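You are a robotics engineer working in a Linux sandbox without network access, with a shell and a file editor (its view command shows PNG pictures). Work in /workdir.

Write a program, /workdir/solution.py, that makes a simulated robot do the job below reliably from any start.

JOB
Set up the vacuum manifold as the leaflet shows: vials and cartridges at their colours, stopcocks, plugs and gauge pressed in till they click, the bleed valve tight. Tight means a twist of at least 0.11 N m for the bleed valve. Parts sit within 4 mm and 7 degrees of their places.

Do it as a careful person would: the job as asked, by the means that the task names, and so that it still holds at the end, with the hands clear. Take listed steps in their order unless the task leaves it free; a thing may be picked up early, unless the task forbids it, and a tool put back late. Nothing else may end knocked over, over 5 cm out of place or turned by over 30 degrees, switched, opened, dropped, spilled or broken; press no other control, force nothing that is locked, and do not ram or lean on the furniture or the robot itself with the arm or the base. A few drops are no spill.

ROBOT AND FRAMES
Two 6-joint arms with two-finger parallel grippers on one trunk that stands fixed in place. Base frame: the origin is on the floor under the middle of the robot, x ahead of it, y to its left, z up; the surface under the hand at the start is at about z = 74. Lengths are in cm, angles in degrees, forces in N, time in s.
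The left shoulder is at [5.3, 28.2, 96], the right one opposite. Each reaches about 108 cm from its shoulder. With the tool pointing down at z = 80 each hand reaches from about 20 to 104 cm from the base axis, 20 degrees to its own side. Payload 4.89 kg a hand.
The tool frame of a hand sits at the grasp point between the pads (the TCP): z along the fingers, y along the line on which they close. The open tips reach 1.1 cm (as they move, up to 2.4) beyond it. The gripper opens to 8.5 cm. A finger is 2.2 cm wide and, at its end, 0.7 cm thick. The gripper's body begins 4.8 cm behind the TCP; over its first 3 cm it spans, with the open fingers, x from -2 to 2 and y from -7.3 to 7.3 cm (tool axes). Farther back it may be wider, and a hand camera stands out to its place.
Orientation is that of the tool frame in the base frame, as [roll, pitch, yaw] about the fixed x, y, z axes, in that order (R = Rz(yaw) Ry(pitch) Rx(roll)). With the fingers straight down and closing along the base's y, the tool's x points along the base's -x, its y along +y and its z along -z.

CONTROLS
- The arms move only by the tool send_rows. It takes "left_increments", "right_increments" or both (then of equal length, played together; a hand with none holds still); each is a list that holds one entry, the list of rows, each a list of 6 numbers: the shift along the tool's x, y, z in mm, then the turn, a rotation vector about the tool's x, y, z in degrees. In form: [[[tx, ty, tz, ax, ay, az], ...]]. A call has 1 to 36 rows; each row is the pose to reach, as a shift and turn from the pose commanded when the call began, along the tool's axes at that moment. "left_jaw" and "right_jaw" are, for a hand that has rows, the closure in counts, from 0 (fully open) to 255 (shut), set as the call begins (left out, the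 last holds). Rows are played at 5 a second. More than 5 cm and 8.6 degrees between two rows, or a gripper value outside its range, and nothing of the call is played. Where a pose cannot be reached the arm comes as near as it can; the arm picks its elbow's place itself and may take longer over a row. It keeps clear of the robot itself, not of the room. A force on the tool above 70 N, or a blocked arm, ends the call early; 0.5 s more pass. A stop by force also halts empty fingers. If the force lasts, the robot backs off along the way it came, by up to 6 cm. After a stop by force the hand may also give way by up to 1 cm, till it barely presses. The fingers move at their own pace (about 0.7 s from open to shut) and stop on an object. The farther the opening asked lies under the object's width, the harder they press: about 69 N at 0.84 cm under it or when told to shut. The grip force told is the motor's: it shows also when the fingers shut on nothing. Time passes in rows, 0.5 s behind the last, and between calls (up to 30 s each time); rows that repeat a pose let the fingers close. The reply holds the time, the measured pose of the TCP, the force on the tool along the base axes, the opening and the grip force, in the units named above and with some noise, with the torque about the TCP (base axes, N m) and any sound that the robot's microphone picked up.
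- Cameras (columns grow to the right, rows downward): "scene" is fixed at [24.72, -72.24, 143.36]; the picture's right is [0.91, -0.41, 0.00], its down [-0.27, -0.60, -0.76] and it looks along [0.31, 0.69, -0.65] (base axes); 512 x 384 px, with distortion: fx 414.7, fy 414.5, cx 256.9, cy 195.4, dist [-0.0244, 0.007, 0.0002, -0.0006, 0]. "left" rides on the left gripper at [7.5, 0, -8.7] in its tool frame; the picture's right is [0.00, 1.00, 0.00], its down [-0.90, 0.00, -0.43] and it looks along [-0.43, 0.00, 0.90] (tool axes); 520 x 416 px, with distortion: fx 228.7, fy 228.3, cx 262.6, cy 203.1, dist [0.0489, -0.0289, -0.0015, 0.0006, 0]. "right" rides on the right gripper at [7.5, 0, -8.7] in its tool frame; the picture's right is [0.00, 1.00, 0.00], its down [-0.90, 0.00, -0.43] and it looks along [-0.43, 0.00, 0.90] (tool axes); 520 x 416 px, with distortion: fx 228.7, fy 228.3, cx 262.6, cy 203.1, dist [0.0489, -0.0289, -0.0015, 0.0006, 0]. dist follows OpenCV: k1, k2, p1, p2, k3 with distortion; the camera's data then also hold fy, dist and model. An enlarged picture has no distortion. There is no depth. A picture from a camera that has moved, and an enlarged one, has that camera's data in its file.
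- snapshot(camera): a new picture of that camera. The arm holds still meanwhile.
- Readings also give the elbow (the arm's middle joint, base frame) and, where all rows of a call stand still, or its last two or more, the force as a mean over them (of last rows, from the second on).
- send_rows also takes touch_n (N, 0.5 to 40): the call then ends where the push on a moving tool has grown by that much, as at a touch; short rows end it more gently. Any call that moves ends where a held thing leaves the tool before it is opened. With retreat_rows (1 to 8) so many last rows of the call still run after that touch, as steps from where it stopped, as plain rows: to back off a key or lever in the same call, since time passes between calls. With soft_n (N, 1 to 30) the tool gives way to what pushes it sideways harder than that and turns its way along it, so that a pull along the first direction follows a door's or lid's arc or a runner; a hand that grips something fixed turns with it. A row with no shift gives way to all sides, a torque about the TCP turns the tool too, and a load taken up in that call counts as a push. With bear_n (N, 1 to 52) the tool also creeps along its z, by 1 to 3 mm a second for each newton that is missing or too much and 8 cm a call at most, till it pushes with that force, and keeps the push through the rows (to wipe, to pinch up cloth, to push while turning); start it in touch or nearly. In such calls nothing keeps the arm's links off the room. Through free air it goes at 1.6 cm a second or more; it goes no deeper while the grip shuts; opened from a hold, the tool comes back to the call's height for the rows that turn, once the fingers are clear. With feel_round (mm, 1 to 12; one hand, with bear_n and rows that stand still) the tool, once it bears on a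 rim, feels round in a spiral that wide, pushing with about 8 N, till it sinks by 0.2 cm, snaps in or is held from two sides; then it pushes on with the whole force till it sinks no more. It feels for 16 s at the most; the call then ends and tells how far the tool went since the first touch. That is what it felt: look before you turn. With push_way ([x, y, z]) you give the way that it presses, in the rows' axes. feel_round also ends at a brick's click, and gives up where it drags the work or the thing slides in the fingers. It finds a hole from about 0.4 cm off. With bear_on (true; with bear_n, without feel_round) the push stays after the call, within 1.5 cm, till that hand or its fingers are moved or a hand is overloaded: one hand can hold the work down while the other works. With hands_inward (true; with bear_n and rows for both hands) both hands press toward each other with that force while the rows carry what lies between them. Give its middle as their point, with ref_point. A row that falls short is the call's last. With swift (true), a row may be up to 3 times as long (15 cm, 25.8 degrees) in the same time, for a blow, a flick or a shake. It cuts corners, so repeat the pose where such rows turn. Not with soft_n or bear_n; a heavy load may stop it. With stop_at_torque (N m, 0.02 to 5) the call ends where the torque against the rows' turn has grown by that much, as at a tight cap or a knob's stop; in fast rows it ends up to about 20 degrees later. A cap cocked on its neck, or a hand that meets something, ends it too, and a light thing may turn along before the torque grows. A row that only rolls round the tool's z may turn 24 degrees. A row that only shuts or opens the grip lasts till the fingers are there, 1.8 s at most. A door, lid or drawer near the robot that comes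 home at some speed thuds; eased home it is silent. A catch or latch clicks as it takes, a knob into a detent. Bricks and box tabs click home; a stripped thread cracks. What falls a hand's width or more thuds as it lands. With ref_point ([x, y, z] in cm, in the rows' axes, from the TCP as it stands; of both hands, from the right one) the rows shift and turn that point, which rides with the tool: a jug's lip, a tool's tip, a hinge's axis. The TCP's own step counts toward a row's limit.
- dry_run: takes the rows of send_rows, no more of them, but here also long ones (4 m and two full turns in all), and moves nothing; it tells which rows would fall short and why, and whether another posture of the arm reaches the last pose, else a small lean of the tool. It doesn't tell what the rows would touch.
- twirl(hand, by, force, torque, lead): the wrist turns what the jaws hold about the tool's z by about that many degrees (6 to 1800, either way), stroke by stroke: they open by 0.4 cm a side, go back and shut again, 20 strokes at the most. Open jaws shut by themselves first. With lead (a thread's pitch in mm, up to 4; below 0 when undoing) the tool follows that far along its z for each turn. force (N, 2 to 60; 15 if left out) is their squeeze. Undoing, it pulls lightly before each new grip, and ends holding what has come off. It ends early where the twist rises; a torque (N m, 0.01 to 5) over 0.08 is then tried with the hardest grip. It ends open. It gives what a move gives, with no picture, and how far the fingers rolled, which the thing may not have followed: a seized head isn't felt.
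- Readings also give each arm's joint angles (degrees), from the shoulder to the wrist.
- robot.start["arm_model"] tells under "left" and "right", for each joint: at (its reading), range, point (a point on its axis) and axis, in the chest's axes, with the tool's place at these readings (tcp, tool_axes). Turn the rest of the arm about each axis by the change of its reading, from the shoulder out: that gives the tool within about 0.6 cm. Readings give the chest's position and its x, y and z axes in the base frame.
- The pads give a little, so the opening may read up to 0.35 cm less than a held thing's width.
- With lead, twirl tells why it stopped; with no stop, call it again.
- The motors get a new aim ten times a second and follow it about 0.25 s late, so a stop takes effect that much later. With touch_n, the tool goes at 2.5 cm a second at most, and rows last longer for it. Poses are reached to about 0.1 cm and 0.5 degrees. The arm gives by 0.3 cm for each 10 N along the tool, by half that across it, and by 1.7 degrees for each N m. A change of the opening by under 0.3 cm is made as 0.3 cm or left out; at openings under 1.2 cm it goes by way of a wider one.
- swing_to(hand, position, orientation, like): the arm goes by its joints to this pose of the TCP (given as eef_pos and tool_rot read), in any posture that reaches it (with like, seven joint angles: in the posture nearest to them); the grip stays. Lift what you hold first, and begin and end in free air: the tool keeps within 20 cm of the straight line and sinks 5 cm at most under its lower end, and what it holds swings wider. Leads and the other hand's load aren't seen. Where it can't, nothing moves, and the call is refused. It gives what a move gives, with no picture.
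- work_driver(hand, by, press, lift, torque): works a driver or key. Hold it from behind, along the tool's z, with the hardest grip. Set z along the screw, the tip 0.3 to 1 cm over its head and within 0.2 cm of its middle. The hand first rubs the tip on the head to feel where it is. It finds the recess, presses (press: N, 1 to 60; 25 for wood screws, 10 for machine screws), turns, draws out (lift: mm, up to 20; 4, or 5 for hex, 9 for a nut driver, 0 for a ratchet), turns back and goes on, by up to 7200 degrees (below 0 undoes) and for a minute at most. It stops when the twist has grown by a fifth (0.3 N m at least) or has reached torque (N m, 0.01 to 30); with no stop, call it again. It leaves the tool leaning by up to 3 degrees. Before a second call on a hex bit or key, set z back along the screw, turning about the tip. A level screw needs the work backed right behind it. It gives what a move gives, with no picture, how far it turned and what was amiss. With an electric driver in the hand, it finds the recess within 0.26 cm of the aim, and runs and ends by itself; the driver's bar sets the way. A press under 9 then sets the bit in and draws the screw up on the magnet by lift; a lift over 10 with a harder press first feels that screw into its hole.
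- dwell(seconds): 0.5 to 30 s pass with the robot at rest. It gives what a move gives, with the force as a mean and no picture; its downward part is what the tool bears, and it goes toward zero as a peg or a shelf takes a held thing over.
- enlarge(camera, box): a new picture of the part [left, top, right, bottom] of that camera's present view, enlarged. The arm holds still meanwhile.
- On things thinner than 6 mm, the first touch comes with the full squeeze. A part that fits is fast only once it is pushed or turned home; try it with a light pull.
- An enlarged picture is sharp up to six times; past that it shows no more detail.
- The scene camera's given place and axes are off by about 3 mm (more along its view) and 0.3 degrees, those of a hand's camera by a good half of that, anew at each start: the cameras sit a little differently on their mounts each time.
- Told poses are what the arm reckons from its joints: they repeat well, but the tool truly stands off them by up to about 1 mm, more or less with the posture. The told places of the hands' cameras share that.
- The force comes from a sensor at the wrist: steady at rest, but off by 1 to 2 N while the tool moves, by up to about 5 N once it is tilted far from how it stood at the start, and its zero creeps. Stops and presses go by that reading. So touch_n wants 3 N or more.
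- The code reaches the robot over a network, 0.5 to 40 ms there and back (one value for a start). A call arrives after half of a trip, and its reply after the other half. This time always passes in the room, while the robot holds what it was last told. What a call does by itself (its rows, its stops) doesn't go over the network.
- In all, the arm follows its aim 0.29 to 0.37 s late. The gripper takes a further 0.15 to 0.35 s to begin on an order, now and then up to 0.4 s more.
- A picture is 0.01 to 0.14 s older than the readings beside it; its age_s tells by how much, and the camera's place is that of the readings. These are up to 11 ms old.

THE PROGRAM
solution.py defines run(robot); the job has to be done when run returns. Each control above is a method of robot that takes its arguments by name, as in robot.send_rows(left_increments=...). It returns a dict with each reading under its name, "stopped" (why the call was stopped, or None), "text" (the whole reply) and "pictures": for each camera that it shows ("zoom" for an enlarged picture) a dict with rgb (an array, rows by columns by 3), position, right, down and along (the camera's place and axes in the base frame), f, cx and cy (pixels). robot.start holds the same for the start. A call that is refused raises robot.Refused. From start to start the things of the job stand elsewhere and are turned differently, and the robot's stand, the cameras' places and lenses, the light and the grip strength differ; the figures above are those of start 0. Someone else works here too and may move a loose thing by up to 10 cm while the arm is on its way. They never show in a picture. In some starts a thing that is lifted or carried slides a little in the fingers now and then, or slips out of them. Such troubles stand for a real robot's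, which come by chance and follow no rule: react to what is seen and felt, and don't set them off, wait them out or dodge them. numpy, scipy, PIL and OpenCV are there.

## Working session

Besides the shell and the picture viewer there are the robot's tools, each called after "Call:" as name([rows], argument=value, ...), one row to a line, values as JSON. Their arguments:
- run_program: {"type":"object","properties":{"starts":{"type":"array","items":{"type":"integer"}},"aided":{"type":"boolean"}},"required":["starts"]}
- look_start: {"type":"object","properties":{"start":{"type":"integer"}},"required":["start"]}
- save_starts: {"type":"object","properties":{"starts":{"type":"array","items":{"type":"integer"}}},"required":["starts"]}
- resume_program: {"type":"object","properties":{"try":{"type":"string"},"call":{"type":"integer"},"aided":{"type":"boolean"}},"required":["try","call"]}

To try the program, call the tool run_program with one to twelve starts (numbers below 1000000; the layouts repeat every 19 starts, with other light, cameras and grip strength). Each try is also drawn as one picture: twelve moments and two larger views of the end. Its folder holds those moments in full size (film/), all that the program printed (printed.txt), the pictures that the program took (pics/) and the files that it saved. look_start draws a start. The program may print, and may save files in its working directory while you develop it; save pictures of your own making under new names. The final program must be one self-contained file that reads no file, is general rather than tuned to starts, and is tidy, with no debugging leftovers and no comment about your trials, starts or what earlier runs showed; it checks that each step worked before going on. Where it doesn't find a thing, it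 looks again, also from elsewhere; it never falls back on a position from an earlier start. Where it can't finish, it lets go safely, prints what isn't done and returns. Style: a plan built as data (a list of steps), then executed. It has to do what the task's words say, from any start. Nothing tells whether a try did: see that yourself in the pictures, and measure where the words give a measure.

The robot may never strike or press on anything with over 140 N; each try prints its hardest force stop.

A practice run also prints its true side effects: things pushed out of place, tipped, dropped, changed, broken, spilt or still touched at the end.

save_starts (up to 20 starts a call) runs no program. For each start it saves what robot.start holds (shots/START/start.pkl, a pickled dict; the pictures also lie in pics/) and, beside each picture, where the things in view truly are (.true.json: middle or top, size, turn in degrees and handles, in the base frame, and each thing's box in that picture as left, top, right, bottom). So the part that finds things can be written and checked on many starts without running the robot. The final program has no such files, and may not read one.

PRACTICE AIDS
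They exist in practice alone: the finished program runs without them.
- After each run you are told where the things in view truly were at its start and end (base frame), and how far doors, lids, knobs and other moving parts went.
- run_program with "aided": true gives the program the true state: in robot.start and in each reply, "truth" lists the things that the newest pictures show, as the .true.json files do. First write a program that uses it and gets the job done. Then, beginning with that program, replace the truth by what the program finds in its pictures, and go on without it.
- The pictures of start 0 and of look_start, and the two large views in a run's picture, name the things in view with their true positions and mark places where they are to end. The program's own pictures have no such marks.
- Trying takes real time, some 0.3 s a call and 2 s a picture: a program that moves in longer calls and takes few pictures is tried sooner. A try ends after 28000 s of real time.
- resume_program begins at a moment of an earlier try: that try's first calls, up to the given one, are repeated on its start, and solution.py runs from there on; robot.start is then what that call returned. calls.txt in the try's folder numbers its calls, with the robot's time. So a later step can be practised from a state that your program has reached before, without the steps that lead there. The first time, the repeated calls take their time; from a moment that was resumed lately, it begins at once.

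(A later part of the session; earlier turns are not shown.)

```bash
cd /workdir && ls && wc -l src/*.py *.py && cat src/a_shapes.py
```

```text
dev.py
dv.py
exp.py
explib.py
mont.py
ortho.py
pics
runs
shots
solution.py
src
start0
sv
t_big.py
t_cal.py
t_cal2.py
t_fing.py
tr.py
tri.py
tune.py
v
  342 src/a_shapes.py
  170 src/b_vision.py
  104 src/c_search.py
   31 dev.py
   15 dv.py
   16 exp.py
   56 explib.py
   12 mont.py
   26 ortho.py
   72 solution.py
   20 t_big.py
   26 t_cal.py
   26 t_cal2.py
   42 t_fing.py
   11 tr.py
   34 tri.py
   33 tune.py
 1036 total
"""Sets up the vacuum manifold with two arms, by the leaflet's steps.

Things are found by fitting the outlines of simple shape models to pictures of
the hand cameras. Lengths are in cm, angles in degrees, forces in N.
"""
import itertools
from collections import namedtuple

import cv2
import numpy as np
from scipy import ndimage
from scipy.spatial.transform import Rotation

# ---------------------------------------------------------------- geometry

X, Y, Z = np.eye(3)
TABLE = 74.0


def unit(v):
    v = np.asarray(v, float)
    return v / np.maximum(np.linalg.norm(v, axis=-1, keepdims=True), 1e-9)


def turn(axis, degrees):
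    return Rotation.from_rotvec(unit(axis) * np.radians(degrees)).as_matrix()


def angle(a, b):
    return float(np.degrees(np.arccos(np.clip(unit(a) @ unit(b), -1, 1))))


def heading(v):
    return float(np.degrees(np.arctan2(v[1], v[0])))


def wrap(degrees):
    return (degrees + 180) % 360 - 180


def swing(a, b):
    """The smallest rotation that takes direction a to direction b."""
    axis = np.cross(unit(a), unit(b))
    if np.linalg.norm(axis) < 1e-8:
        axis = np.cross(a, X if abs(a[0]) < 0.9 else Y)
    return turn(axis, angle(a, b))


class Pose:
    """A rigid placement: rotation R and origin p."""

    def __init__(self, R=None, p=(0, 0, 0)):
        self.R = np.eye(3) if R is None else np.asarray(R, float)
        self.p = np.asarray(p, float)

    def __matmul__(self, other):
        return Pose(self.R @ other.R, self.R @ other.p + self.p)

    def __call__(self, points):
        return np.asarray(points, float) @ self.R.T + self.p

    def local(self, points):
        return (np.asarray(points, float) - self.p) @ self.R

    def inverse(self):
        return Pose(self.R.T, -self.R.T @ self.p)

    def moved(self, shift):
        return Pose(self.R, self.p + shift)

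    def turned(self, R, about):
        return Pose(R @ self.R, R @ (self.p - about) + about)

    def toward(self, other, share):
        spin = Rotation.from_matrix(self.R.T @ other.R).as_rotvec()
        return Pose(self.R @ Rotation.from_rotvec(spin * share).as_matrix(),
                    self.p + (other.p - self.p) * share)

    def apart(self, other):
        """Distance and angle to another pose."""
        spin = Rotation.from_matrix(self.R.T @ other.R).magnitude()
        return float(np.linalg.norm(other.p - self.p)), float(np.degrees(spin))


# ------------------------------------------------------------ shape models

COLOURS = ("red", "yellow", "green", "blue")
HUES = {"red": (358, 13), "orange": (24, 12), "yellow": (49, 12), "green": (133, 30), "blue": (224, 20)}
PAINTS = ("any", "light", "dark", "colour") + tuple(HUES)

# Paint says how a piece stands out from what is around it; None: it is not looked for.
Box = namedtuple("Box", "x y z paint")
Rod = namedtuple("Rod", "r z paint at", defaults=((0, 0),))
Band = namedtuple("Band", "r z paint at", defaults=((0, 0),))
Disc = namedtuple("Disc", "r z paint at", defaults=((0, 0),))
Patch = namedtuple("Patch", "x y z paint")


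def span(half, middle=0.0):
    return middle - half, middle + half


class Shape:
    """Boxes and upright rods, with bands, discs and patches painted on them."""

    def __init__(self, pieces, step=0.25, face=None):
        self.pieces, self.step, self.face = pieces, step, face
        boxes = [p for p in pieces if isinstance(p, Box)]
        rods = [p for p in pieces if isinstance(p, Rod)]
        self.boxes = np.array([[b.x, b.y, b.z] for b in boxes], float).reshape(-1, 3, 2)
        self.rods = np.array([[*r.at, r.r, *r.z] for r in rods], float).reshape(-1, 5)
        x, y, r, z0, z1 = self.rods.T
        ends = np.vstack([self.boxes[:, :, 0], self.boxes[:, :, 1], np.c_[x - r, y - r, z0], np.c_[x + r, y + r, z1]])
        self.low, self.high = ends.min(0), ends.max(0)
        self.middle = (self.low + self.high) / 2
        self.reach = np.linalg.norm(self.high - self.low) / 2
        self.sided = [p for p in pieces if isinstance(p, (Rod, Band)) and p.paint]
        self.edges = self._edges()
        cores = [np.linspace([*r.at, r.z[0] + 0.1], [*r.at, r.z[1] - 0.1], 4) for r in rods if r.z[1] - r.z[0] > 0.5]
        cores += [np.linspace(np.mean(b[:3], 1) - Y * np.ptp(b.y) * 0.45, np.mean(b[:3], 1) + Y * np.ptp(b.y) * 0.45, 9) for b in boxes]
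        self.core = np.vstack(cores)

    def _edges(self):
        """Points on the edges: place, tangent, the two faces' normals, paint and length."""
        rows = []

        def add(points, tangent, face_a, face_b, paint, length, mark):
            n = len(points)
            columns = [np.broadcast_to(c, (n, 3)) for c in (points, tangent, face_a, face_b)]
            rows.append(np.column_stack(columns + [np.tile([PAINTS.index(paint), length / n, mark], (n, 1))]))

        def line(a, b, face_a, face_b, paint, mark=0):
            length = np.linalg.norm(b - a)
            n = max(2, round(length / self.step))
            add(a + np.outer((np.arange(n) + 0.5) / n, b - a), unit(b - a), face_a, face_b, paint, length, mark)

        def circle(piece, z, face, mark):
            n = max(12, round(2 * np.pi * piece.r / min(self.step, 0.3)))
            a = np.arange(n) * 2 * np.pi / n
            out = np.c_[np.cos(a), np.sin(a), np.zeros(n)]
            faces = (face, out) if isinstance(piece, Disc) else (out, face)
            add(out * piece.r + [*piece.at, z], np.cross(Z, out), *faces, piece.paint, 2 * np.pi * piece.r, mark)

        for piece in self.pieces:
            if piece.paint is None:
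                continue
            if isinstance(piece, Disc):
                circle(piece, piece.z, Z, 1)
            elif isinstance(piece, (Rod, Band)):
                for z, face in zip(piece.z, (-Z, Z)):
                    circle(piece, z, face, int(isinstance(piece, Band)))
            elif isinstance(piece, Patch):
                (x0, x1), (y0, y1) = piece.x, piece.y
                corners = np.array([[x0, y0, piece.z], [x1, y0, piece.z], [x1, y1, piece.z], [x0, y1, piece.z]], float)
                for i, out in enumerate((-Y, X, Y, -X)):
                    line(corners[i], corners[(i + 1) % 4], Z, out, piece.paint, 1)
            else:
                limits = np.array(piece[:3], float)
                for k, s, t in itertools.product(range(3), (0, 1), (0, 1)):
                    i, j = (k + 1) % 3, (k + 2) % 3
                    ends = np.zeros((2, 3))
                    ends[:, k], ends[:, i], ends[:, j] = limits[k], limits[i, s], limits[j, t]
                    line(*ends, np.eye(3)[i] * (2 * s - 1), np.eye(3)[j] * (2 * t - 1), piece.paint)
        return np.vstack(rows) if rows else np.zeros((0, 15))

    def outline(self, eye):
        """The edges seen from eye, as rows of place, tangent, outward direction, paint and length."""
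        e = self.edges
        sight = eye - e[:, :3]
        sees_a, sees_b = (sight * e[:, 6:9]).sum(1) > 0, (sight * e[:, 9:12]).sum(1) > 0
        mark = e[:, 14] > 0
        outward = e[:, 9:12] + e[:, 6:9] * ~mark[:, None]
        rows = [np.c_[e[:, :6], outward, e[:, 12:14]][np.where(mark, sees_a, sees_a != sees_b)]]
        for piece in self.sided:
            dx, dy = eye[0] - piece.at[0], eye[1] - piece.at[1]
            distance = np.hypot(dx, dy)
            if distance > piece.r * 1.05:
                length = piece.z[1] - piece.z[0]
                n = max(2, round(length / min(self.step, 0.3)))
                a = np.repeat(np.arctan2(dy, dx) + np.arccos(piece.r / distance) * np.array([-1, 1]), n)
                side = np.zeros((2 * n, 11))
                side[:, 6], side[:, 7], side[:, 5] = np.cos(a), np.sin(a), 1
                side[:, :2] = side[:, 6:8] * piece.r + piece.at
                side[:, 2] = np.tile(piece.z[0] + (np.arange(n) + 0.5) * length / n, 2)
                side[:, 9:] = PAINTS.index(piece.paint), length / n
                rows.append(side)
        rows = np.vstack(rows)
        return rows[~self.hides(rows[:, :3], eye, -0.04)]

    def hides(self, points, eye, grow=0.0):
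        """Which points the shape, grown by so much, hides from eye."""
        ray = eye - points
        ray = np.where(np.abs(ray) < 1e-9, 1e-9, ray)[:, None]
        start = points[:, None]
        a = (self.boxes[:, :, 0] - grow - start) / ray
        b = (self.boxes[:, :, 1] + grow - start) / ray
        enter, leave = np.minimum(a, b).max(2), np.maximum(a, b).min(2)
        hidden = ((enter < leave) & (leave > 0) & (enter < 1)).any(1)
        if len(self.rods):
            off = start[..., :2] - self.rods[:, :2]
            flat = (ray[..., :2] ** 2).sum(2)
            nearest = -(off * ray[..., :2]).sum(2) / flat
            inside = nearest ** 2 - ((off ** 2).sum(2) - (self.rods[:, 2] + grow) ** 2) / flat
            half = np.sqrt(np.maximum(inside, 0))
            a = (self.rods[:, 3] - grow - start[..., 2]) / ray[..., 2]
            b = (self.rods[:, 4] + grow - start[..., 2]) / ray[..., 2]
            enter = np.maximum(nearest - half, np.minimum(a, b))
            leave = np.minimum(nearest + half, np.maximum(a, b))
            hidden |= ((enter < leave) & (leave > 0) & (enter < 1)).any(1)
        return hidden

    def distance(self, points):
        """The signed distance of points from the shape."""
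        points = points[:, None]
        box = np.maximum(self.boxes[:, :, 0] - points, points - self.boxes[:, :, 1])
        radial = np.linalg.norm(points[..., :2] - self.rods[:, :2], axis=2) - self.rods[:, 2]
        rod = np.stack([radial, np.maximum(self.rods[:, 3] - points[..., 2], points[..., 2] - self.rods[:, 4])], 2)
        return np.hstack([np.linalg.norm(np.maximum(d, 0), axis=2) + np.minimum(d.max(2), 0) for d in (box, rod)]).min(1)

    def skin(self, step):
        """Points all over the surface."""
        def spaced(low, high):
            return np.linspace(low, high, max(2, int(np.ceil((high - low) / step)) + 1))

        points = []
        for limits in self.boxes:
            grid = np.stack(np.meshgrid(*[spaced(*pair) for pair in limits]), 3).reshape(-1, 3)
            points.append(grid[((grid == limits[:, 0]) | (grid == limits[:, 1])).any(1)])
        for x, y, r, z0, z1 in self.rods:
            a = np.linspace(0, 2 * np.pi, max(8, int(2 * np.pi * r / step)), endpoint=False)
            points += [np.c_[x + r * np.cos(a), y + r * np.sin(a), np.full(len(a), z)] for z in spaced(z0, z1)]
        return np.vstack(points)


PITCH = 3.2
SLOTS = (-2 * PITCH, -PITCH, PITCH, 2 * PITCH)
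END_SLOTS = (-3 * PITCH, 3 * PITCH)
PLATE_TOP, TANK_TOP = 0.8, 9.8
VALVE_PORT, GAUGE_PORT = np.array([-2.8, -16.95, 4.9]), np.array([2.8, -16.95, 4.9])
LID_UNDERSIDE, LID_TOP, LID_PORT = 0.8, 1.7, 2.25
CARRIER_FLOOR, CARRIER_TOP = 0.4, 4.0


def tank_shape(tank_x=3.5, tank_y=11.95, wall=0.4, plate_x=5.1, plate_y0=-19.2, plate_y1=12.7, plate_z=PLATE_TOP,
               block_x=4.6, block_y=-16.95, block_w=1.65, block_z=4.4, port_x=2.8, port_z=4.9, port_r=0.9,
               hole_r=0.42, patch_x=-3.9, patch_y=1.2):
    pieces = [Box(span(plate_x), (plate_y0, plate_y1), (0, plate_z), None),
              Box(span(block_x), span(block_w, block_y), (plate_z, block_z), "blue"),
              Box(span(0.5), (block_y, -tank_y), (2.2, 3.2), None)]
    for s in (-1, 1):
        pieces += [Box(span(wall / 2, s * (tank_x - wall / 2)), span(tank_y), (plate_z, TANK_TOP), None),
                   Box(span(tank_x), span(wall / 2, s * (tank_y - wall / 2)), (plate_z, TANK_TOP), None),
                   Rod(port_r, (block_z, port_z), None, (s * port_x, block_y)),
                   Disc(port_r, port_z, "light", (s * port_x, block_y))]
    pieces += [Patch((-plate_x, patch_x), span(patch_y, y), plate_z, "colour") for y in SLOTS]
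    return Shape(pieces, 0.3, Patch(span(block_x), span(block_w, block_y), block_z, "blue"))


def lid_shape(x=3.9, y=12.5, z0=LID_UNDERSIDE, z1=LID_TOP, port_z=LID_PORT, port_r=0.7, hole_r=0.26, hole_z=1.9, knob_r=0.85, knob_z=4.3):
    pieces = [Box(span(x), span(y), (z0, z1), None), Patch(span(x), span(y), z1, "light"),
              Box(span(2.9), span(11.4), (0, z0), None), Rod(knob_r, (z1, knob_z), "blue")]
    for at in SLOTS + END_SLOTS:
        pieces += [Rod(port_r, (z1, port_z), "any", (0, at))]
    return Shape(pieces, 0.6, pieces[1])


def carrier_shape(x=2.85, y=11.45, z=CARRIER_FLOOR, top_x=1.8, top_y=8.5, top_z=CARRIER_TOP, hole_r=0.95, knob_r=0.7, knob_z=8.6):
    pieces = [Box(span(x), span(y), (0, z), None), Patch(span(x), span(y), z, "light"),
              Box(span(top_x), span(top_y), (z, top_z), None), Patch(span(top_x), span(top_y), top_z, "any"),
              Rod(knob_r, (top_z, knob_z), "blue")]
    return Shape(pieces + [Disc(hole_r, top_z, "dark", (0, at)) for at in SLOTS], 0.6, pieces[1])


def rack_shape(holes, pitch, y, top, hole_r, x=2.0, foot_x=2.8, foot_z=0.4, sheet=0.5):
    pieces = [Box(span(foot_x), span(y), (0, foot_z), None), Patch(span(foot_x), span(y), foot_z, "light"),
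              Box(span(x), span(y), (top - sheet, top), None), Patch(span(x), span(y), top, "any")]
    pieces += [Box(span(x), span(0.2, s * (y - 0.2)), (foot_z, top - sheet), None) for s in (-1, 1)]
    pieces += [Disc(hole_r, top, "dark", (0, (i - (holes - 1) / 2) * pitch)) for i in range(holes)]
    return Shape(pieces, 0.6, pieces[3])


def cartridge_shape(colour, tip=0.9, r=0.78, band0=3.4, band1=6.4, flange_r=1.0, top=7.3, packing=2.5):
    return Shape([Rod(0.23, (0, tip), "light"), Rod(r, (tip, packing), "light"), Rod(r, (packing, top - 0.15), None),
                  Band(r + 0.01, (band0, band1), colour), Rod(flange_r, (top - 0.15, top), "light")])


def vial_shape(colour, r=0.8, band0=4.2, band1=6.8, lip_r=0.9, top=7.4):
    return Shape([Rod(r, (0, top - 0.2), None), Band(r + 0.01, (band0, band1), colour), Rod(lip_r, (top - 0.2, top), "any")])


def stopcock_shape(stem=2.1, stem_r=0.24, r=0.65, top=4.7, lever_x=1.25, lever_y=0.22, lever0=2.2, lever1=3.85):
    return Shape([Rod(stem_r, (0, stem), "light"), Rod(r, (stem, top), "light"),
                  Box((0.6, lever_x), span(lever_y), (lever0, lever1), "orange")], 0.2)


def plug_shape(stem=1.2, stem_r=0.24, r=0.7, top=3.2):
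    return Shape([Rod(stem_r, (0, stem), "dark"), Rod(r, (stem, top), "dark")], 0.2)


def gauge_shape(stem=1.4, stem_r=0.35, neck=2.6, neck_r=0.6, r=2.0, top=4.4, dial_r=1.85):
    return Shape([Rod(stem_r, (0, stem), "any"), Rod(neck_r, (stem, neck), "any"), Rod(r, (neck, top), "any"),
                  Disc(dial_r, top, "light")], 0.3)


def valve_shape(stem=1.0, stem_r=0.35, neck=1.6, neck_r=0.6, r=1.25, top=3.0):
    return Shape([Rod(stem_r, (0, stem), "any"), Rod(neck_r, (stem, neck), "any"), Rod(r, (neck, top), "red")], 0.2)


SHAPES = {
    "tank": tank_shape(), "lid": lid_shape(), "carrier": carrier_shape(),
    "vial rack": rack_shape(4, 4.4, 9.2, 3.7, 0.9), "cartridge rack": rack_shape(4, 4.4, 9.2, 1.8, 0.27),
    "stopcock rack": rack_shape(4, 4.4, 9.2, 2.9, 0.27), "plug rack": rack_shape(2, 4.4, 4.9, 2.0, 0.27),
    "gauge rack": rack_shape(2, 6.6, 7.1, 2.1, 0.4),
    "stopcock": stopcock_shape(), "plug": plug_shape(), "gauge": gauge_shape(), "valve": valve_shape(),
    **{f"{c} cartridge": cartridge_shape(c) for c in COLOURS}, **{f"{c} vial": vial_shape(c) for c in COLOURS},
}


class Thing:
    """A shape at a pose. A small part's origin is its tip, and its z axis points to its head."""

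    def __init__(self, name, pose, shape=None):
        self.name, self.pose, self.shape = name, pose, shape or SHAPES[name]
        self.kind = name.split()[-1]
        self.match = self.score = self.seen = 0.0

    def at(self, pose):
        return Thing(self.name, pose, self.shape)

    @property
    def middle(self):
        return self.pose(self.shape.middle)

    @property
    def axis(self):
        return self.pose.R[:, 2]

    def hides(self, points, eye, grow=0.0):
        return self.shape.hides(self.pose.local(points), self.pose.local(eye), grow)

    def distance(self, points):
        return self.shape.distance(self.pose.local(points))
```

```bash
cd /workdir && cat src/b_vision.py src/c_search.py
```

```text
# ------------------------------------------------------------------ seeing

def ramp(values, low, high):
    return np.clip((values - low) / (high - low), 0, 1)


def sample(image, at):
    """Interpolates an image at an array of (column, row) places."""
    flat = np.asarray(at, np.float32).reshape(-1, at.shape[-2], 2)
    out = cv2.remap(image, flat, None, cv2.INTER_LINEAR, borderMode=cv2.BORDER_REPLICATE)
    return out.reshape(at.shape[:-1] + image.shape[2:])


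class View:
    """An undistorted picture with its camera's pose and the things that block its sight."""

    def __init__(self, picture, camera, balance=(1, 1, 1), blocks=()):
        self.camera, self.blocks = camera, list(blocks)
        self.f, self.centre = picture["f"], np.array([picture["cx"], picture["cy"]])
        self.raw, self.balance = picture["rgb"], np.float32(balance)
        self.size = np.array(self.raw.shape[1::-1])
        self.image = cv2.GaussianBlur(self.raw * self.balance / np.float32(255), (0, 0), 0.7)
        self._maps = {}

    @property
    def eye(self):
        return self.camera.p

    def project(self, points):
        local = self.camera.local(points)
        return local[..., :2] / np.maximum(local[..., 2:], 0.1) * self.f + self.centre

    def scale(self, point):
        """Pixels for each cm at that point."""
        return self.f / max(self.camera.local(point)[2], 1.0)

    def shows(self, at, border=3):
        return ((at > border) & (at < self.size - 1 - border)).all(-1)

    def map(self, paint):
        """How much each pixel has of a paint; for light, dark and any, a measure of brightness."""
        if paint not in self._maps:
            if paint in ("any", "light", "dark"):
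                value = np.log(self.image.min(2) * 0.5 + self.image.mean(2) * 0.5 + 0.04) * 2.5
                self._maps[paint] = -value if paint == "dark" else value
            else:
                hue, saturation, bright = cv2.split(cv2.cvtColor(self.image, cv2.COLOR_RGB2HSV))
                value = ramp(saturation * bright / (bright + 0.04), 0.2, 0.45)
                if paint != "colour":
                    middle, width = HUES[paint]
                    value = value * ramp(np.abs(wrap(hue - middle)), width * 1.4, width * 0.7)
                self._maps[paint] = value.astype(np.float32)
        return self._maps[paint]

    def outline(self, thing, others=()):
        """The thing's edges in sight: points, their pixels, outward normals there, paints and lengths."""
        rows = thing.shape.outline(thing.pose.local(self.eye))
        points = thing.pose(rows[:, :3])
        at = self.project(points)
        keep = self.shows(at)
        sight = self.eye - thing.middle
        for other in itertools.chain(self.blocks, others):
            off = other.middle - thing.middle
            aside = np.linalg.norm(off - sight * np.clip(off @ sight / (sight @ sight), 0, 1))
            if aside < other.shape.reach + thing.shape.reach and keep.any():
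                keep[keep] = ~other.hides(points[keep], self.eye, 0.1 if other in self.blocks else -0.03)
        rows, points, at = rows[keep], points[keep], at[keep]
        tangent = (self.project(points + 0.01 * rows[:, 3:6] @ thing.pose.R.T) - at) * 100
        outward = self.project(points + 0.01 * rows[:, 6:9] @ thing.pose.R.T) - at
        normal = unit(tangent[:, ::-1] * [1, -1])
        normal *= np.where((normal * outward).sum(1) < 0, -1, 1)[:, None]
        lengths = rows[:, 10] * np.linalg.norm(tangent, axis=1) / self.scale(thing.middle)
        return points, at, normal, rows[:, 9].astype(int), lengths

    def contrast(self, inside, outside, paints):
        """From 0 to 1, how much the pairs of places look like the two sides of an edge of these paints."""
        result = np.zeros(inside.shape[:-1], np.float32)
        for index in np.unique(paints):
            rows, paint = paints == index, PAINTS[index]
            step = sample(self.map(paint), inside[rows]) - sample(self.map(paint), outside[rows])
            if paint in ("any", "light", "dark"):
                step = np.abs(step) if paint == "any" else np.maximum(step, -0.25 * step)
                step = step ** 2 / (step ** 2 + (0.6 if paint == "dark" else 0.22) ** 2)
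            result[rows] = np.clip(step, 0, 1)
        return result

    def find_edges(self, at, normal, paints, reach):
        """Along each normal, the offset in pixels of the likeliest edge within reach, and its strength."""
        offsets = np.arange(-int(reach) - 3, int(reach) + 4, dtype=float)
        line = at[:, None] + offsets[:, None] * normal[:, None]
        beside = (normal[:, ::-1] * [1, -1])[:, None]
        profile = sum(sample(self.image, line + k * beside) for k in (-1.2, 0, 1.2)) / 3
        slope = np.linalg.norm(profile[:, 2:] - profile[:, :-2], axis=2)
        before, here, after = slope[:, :-2], slope[:, 1:-1], slope[:, 2:]
        strength = self.contrast(line[:, :-4] - 0.5 * normal[:, None], line[:, 4:] + 0.5 * normal[:, None], paints)
        strength *= (here >= before) & (here > after)
        best = np.argmax(strength * np.sqrt(here) * np.exp(-(offsets[2:-2] / (reach + 1)) ** 2), 1)
        pick = np.arange(len(at)), best
        curve = np.minimum(before[pick] - 2 * here[pick] + after[pick], -1e-6)
        return offsets[2:-2][best] + np.clip((before[pick] - after[pick]) / (2 * curve), -0.5, 0.5), strength[pick]


FREE = (1.0, 1.0, 1.0, 20, 20, 20)
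LEVEL = (1.0, 1.0, 0.15, 0.1, 0.1, 20)


def fit(thing, views, others=(), slack=FREE, reaches=(0.4, 0.25, 0.15, 0.1, 0.08), prior=None, frame=np.eye(3)):
    """The thing, moved so that its outline lies on the edges in the views.

    slack says how far its middle may be from the prior pose along the frame's axes, and how far turned about them.
    """
    prior = prior or thing.pose
    axes = np.kron(np.eye(2), frame)
    stiffness = axes @ np.diag(1 / np.r_[slack[:3], np.radians(slack[3:])] ** 2) @ axes.T
    for reach in reaches:
        rows, offsets, weights = [], [], []
        for view in views:
            points, at, normal, paints, lengths = view.outline(thing, others)
            if len(points) < 4:
                continue
            pixels = max(reach * view.scale(thing.middle), 1.5)
            offset, strength = view.find_edges(at, normal, paints, pixels)
            local = view.camera.local(points)
            across = np.c_[normal, -(normal * local[:, :2]).sum(1) / local[:, 2]] @ view.camera.R.T
            rows.append(np.c_[across, np.cross(points - thing.middle, across)])
            offsets.append(offset * local[:, 2] / view.f)
            weights.append(strength * lengths / (0.02 ** 2 + (0.6 * local[:, 2] / view.f) ** 2))
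        if not rows:
            break
        rows, offsets, weights = np.vstack(rows), np.hstack(offsets), np.hstack(weights)
        away = np.r_[thing.middle - prior(thing.shape.middle), Rotation.from_matrix(thing.pose.R @ prior.R.T).as_rotvec()]
        step = np.zeros(6)
        for width in (0.8, 0.5, 0.35):
            weighted = rows.T * (weights / (1 + ((offsets - rows @ step) / (reach * width)) ** 2) ** 2)
            step = np.linalg.solve(weighted @ rows + stiffness, weighted @ offsets - stiffness @ away)
        thing = thing.at(thing.pose.turned(Rotation.from_rotvec(step[3:]).as_matrix(), thing.middle).moved(step[:3]))
    return rate(thing, views, others)


def rate(thing, views, others=()):
    """Sets the thing's match, the share of its outline that the views bear out, and its score, the weight of it."""
    found = seen = 0.0
    for view in views:
        points, at, normal, paints, lengths = view.outline(thing, others)
        if len(points) >= 4:
            near = max(0.05 * view.scale(thing.middle), 1.1)
            offset, strength = view.find_edges(at, normal, paints, near * 1.5)
            found += (lengths * strength * np.exp(-(offset / (1.4 * near)) ** 4)).sum()
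            seen += lengths.sum()
    thing.match, thing.score, thing.seen = found / max(seen, 1.0), found - 0.3 * seen, seen
    return thing


def slide(thing, views, shifts, others=(), gap=0.14):
    """A rough score of the thing for each of these shifts."""
    scores = np.zeros(len(shifts))
    for view in views:
        points, at, normal, paints, lengths = view.outline(thing, others)
        if len(points) >= 4:
            moved = at[:, None] + (view.project(thing.middle + shifts) - view.project(thing.middle))
            across = normal[:, None] * gap * view.scale(thing.middle)
            scores += lengths @ (view.contrast(moved - across, moved + across, paints) - 0.3)
    return scores


def grid(*ranges):
    """All combinations of the values from -half to half, for each (half, step)."""
    return np.array(list(itertools.product(*[np.arange(-half, half + 1e-6, step) for half, step in ranges])))


# --------------------------------------------------------------- searching

class Chart:
    """A grid on a level plane under the views, onto which their pictures are laid."""

    def __init__(self, views, cell):
        corners = []
        for view in views:
            rays = np.c_[(np.array([[0, 0], [0, 1], [1, 0], [1, 1]]) * view.size - view.centre) / view.f, np.ones(4)]
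            rays = rays @ view.camera.R.T
            corners.append(view.eye + rays * (view.eye[2] - TABLE) / np.maximum(-rays[:, 2:], 0.5))
        corners = np.vstack(corners)[:, :2]
        self.views, self.cell, self.origin = views, cell, corners.min(0)
        self.size = tuple(int(n) for n in np.ceil(np.ptp(corners, axis=0) / cell))

    def lay(self, view, image, z):
        """The image as it falls on the plane at height z (rows along y), and the part that it covers."""
        plane = np.c_[X * self.cell, Y * self.cell, np.r_[self.origin, z] - view.eye]
        lens = np.array([[view.f, 0, view.centre[0]], [0, view.f, view.centre[1]], [0, 0, 1]])
        warp, flags = lens @ view.camera.R.T @ plane, cv2.INTER_LINEAR | cv2.WARP_INVERSE_MAP
        return (cv2.warpPerspective(image, warp, self.size, flags=flags, borderMode=cv2.BORDER_REPLICATE),
                cv2.warpPerspective(np.ones(image.shape[:2], np.float32), warp, self.size, flags=flags))

    def mean(self, images, z, doubt=0.3):
        laid = [self.lay(view, image, z) for view, image in zip(self.views, images)]
        return sum(image * covered for image, covered in laid) / (sum(covered for _, covered in laid) + doubt)

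    def grain(self, z):
        """The direction of edges on the plane, as the cosine and sine of twice their normal's angle."""
        total, count = 0, 0.3
        for view in self.views:
            smooth = cv2.GaussianBlur(np.log(view.image + 0.05), (0, 0), 0.8)
            image, covered = self.lay(view, smooth, z)
            gx, gy = (cv2.Sobel(image, cv2.CV_32F, *order) / 4 for order in ((1, 0), (0, 1)))
            xx, yy, xy = (gx * gx).mean(2), (gy * gy).mean(2), (gx * gy).mean(2)
            total, count = total + np.stack([xx - yy, 2 * xy]) * covered / (xx + yy + 0.08 ** 2), count + covered
        return total / count

    def peaks(self, scores, apart, floor, most):
        """The best local maxima of a map or a stack of maps: their indices, and their places on the plane."""
        size = int(apart / self.cell) * 2 + 1
        found = np.argwhere((scores == ndimage.maximum_filter(scores, size)) & (scores > floor))
        found = found[np.argsort(-scores[tuple(found.T)])][:most]
        return [(tuple(index), self.origin + index[:-3:-1] * self.cell) for index in found]


def rectangles(chart, face, most):
    """Poses at which a shape's level face, a rectangle, fits the edges in the chart."""
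    (x0, x1), (y0, y1) = face.x, face.y
    half = np.array([x1 - x0, y1 - y0]) / 2
    grain = chart.grain(TABLE + face.z)
    radius = int(np.linalg.norm(half) / chart.cell) + 3
    cells = np.stack(np.meshgrid(*[np.arange(-radius, radius + 1) * chart.cell] * 2), 2)
    yaws = np.arange(-90, 90, 3)
    scores = []
    for yaw in yaws:
        off = np.abs(cells @ turn(Z, yaw)[:2, :2]) - half
        sides = np.exp(-(off / 0.25) ** 2) * (off[..., ::-1] < 0) / np.sqrt(half[::-1])
        template = np.float32((sides[..., 0] - sides[..., 1]) / sides.sum())
        aligned = np.float32(grain[0] * np.cos(np.radians(2 * yaw)) + grain[1] * np.sin(np.radians(2 * yaw)))
        scores.append(cv2.filter2D(aligned, -1, template, borderType=cv2.BORDER_CONSTANT))
    scores = np.array(scores)
    best, yaw_at = scores.max(0), yaws[scores.argmax(0)]
    if face.paint in HUES:
        paint = chart.mean([view.map(face.paint) for view in chart.views], TABLE + face.z)
        best = best * cv2.GaussianBlur(paint, (0, 0), half.min() / chart.cell)
    middle = np.array([x0 + x1, y0 + y1, 0]) / 2
    poses = []
    for index, place in chart.peaks(best, 1.0, 0.02, most):
        for flip in (0, 180) if middle.any() else (0,):
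            R = turn(Z, yaw_at[index] + flip)
            poses.append(Pose(R, np.r_[place, TABLE] - R @ middle))
    return poses


def overlap(a, b):
    """Whether two things would have to reach into each other."""
    if np.linalg.norm(a.middle - b.middle) > a.shape.reach + b.shape.reach:
        return False
    return min(b.distance(a.pose(a.shape.core)).min(), a.distance(b.pose(b.shape.core)).min()) < 0.02


def choose(candidates, wanted, others, least):
    """The best candidates that leave each other room, as many of each name as wanted."""
    chosen = []
    for thing in sorted(candidates, key=lambda c: -c.match * c.score):
        if (thing.match > least and thing.score > 0 and sum(c.name == thing.name for c in chosen) < wanted[thing.name]
                and not any(overlap(thing, other) for other in [*chosen, *others])):
            chosen.append(thing)
    return chosen


def find_large(names, views, others=()):
    """Finds those of the named things that stand level on the table."""
    chart = Chart(views, 0.2)
    candidates = []
    for name in names:
        for pose in rectangles(chart, SHAPES[name].face, 4):
            thing = Thing(name, pose)
            if not any(overlap(thing, other) for other in others):
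                candidates.append(fit(thing, views, others, LEVEL))
    return choose(candidates, dict.fromkeys(names, 1), others, 0.35)
```

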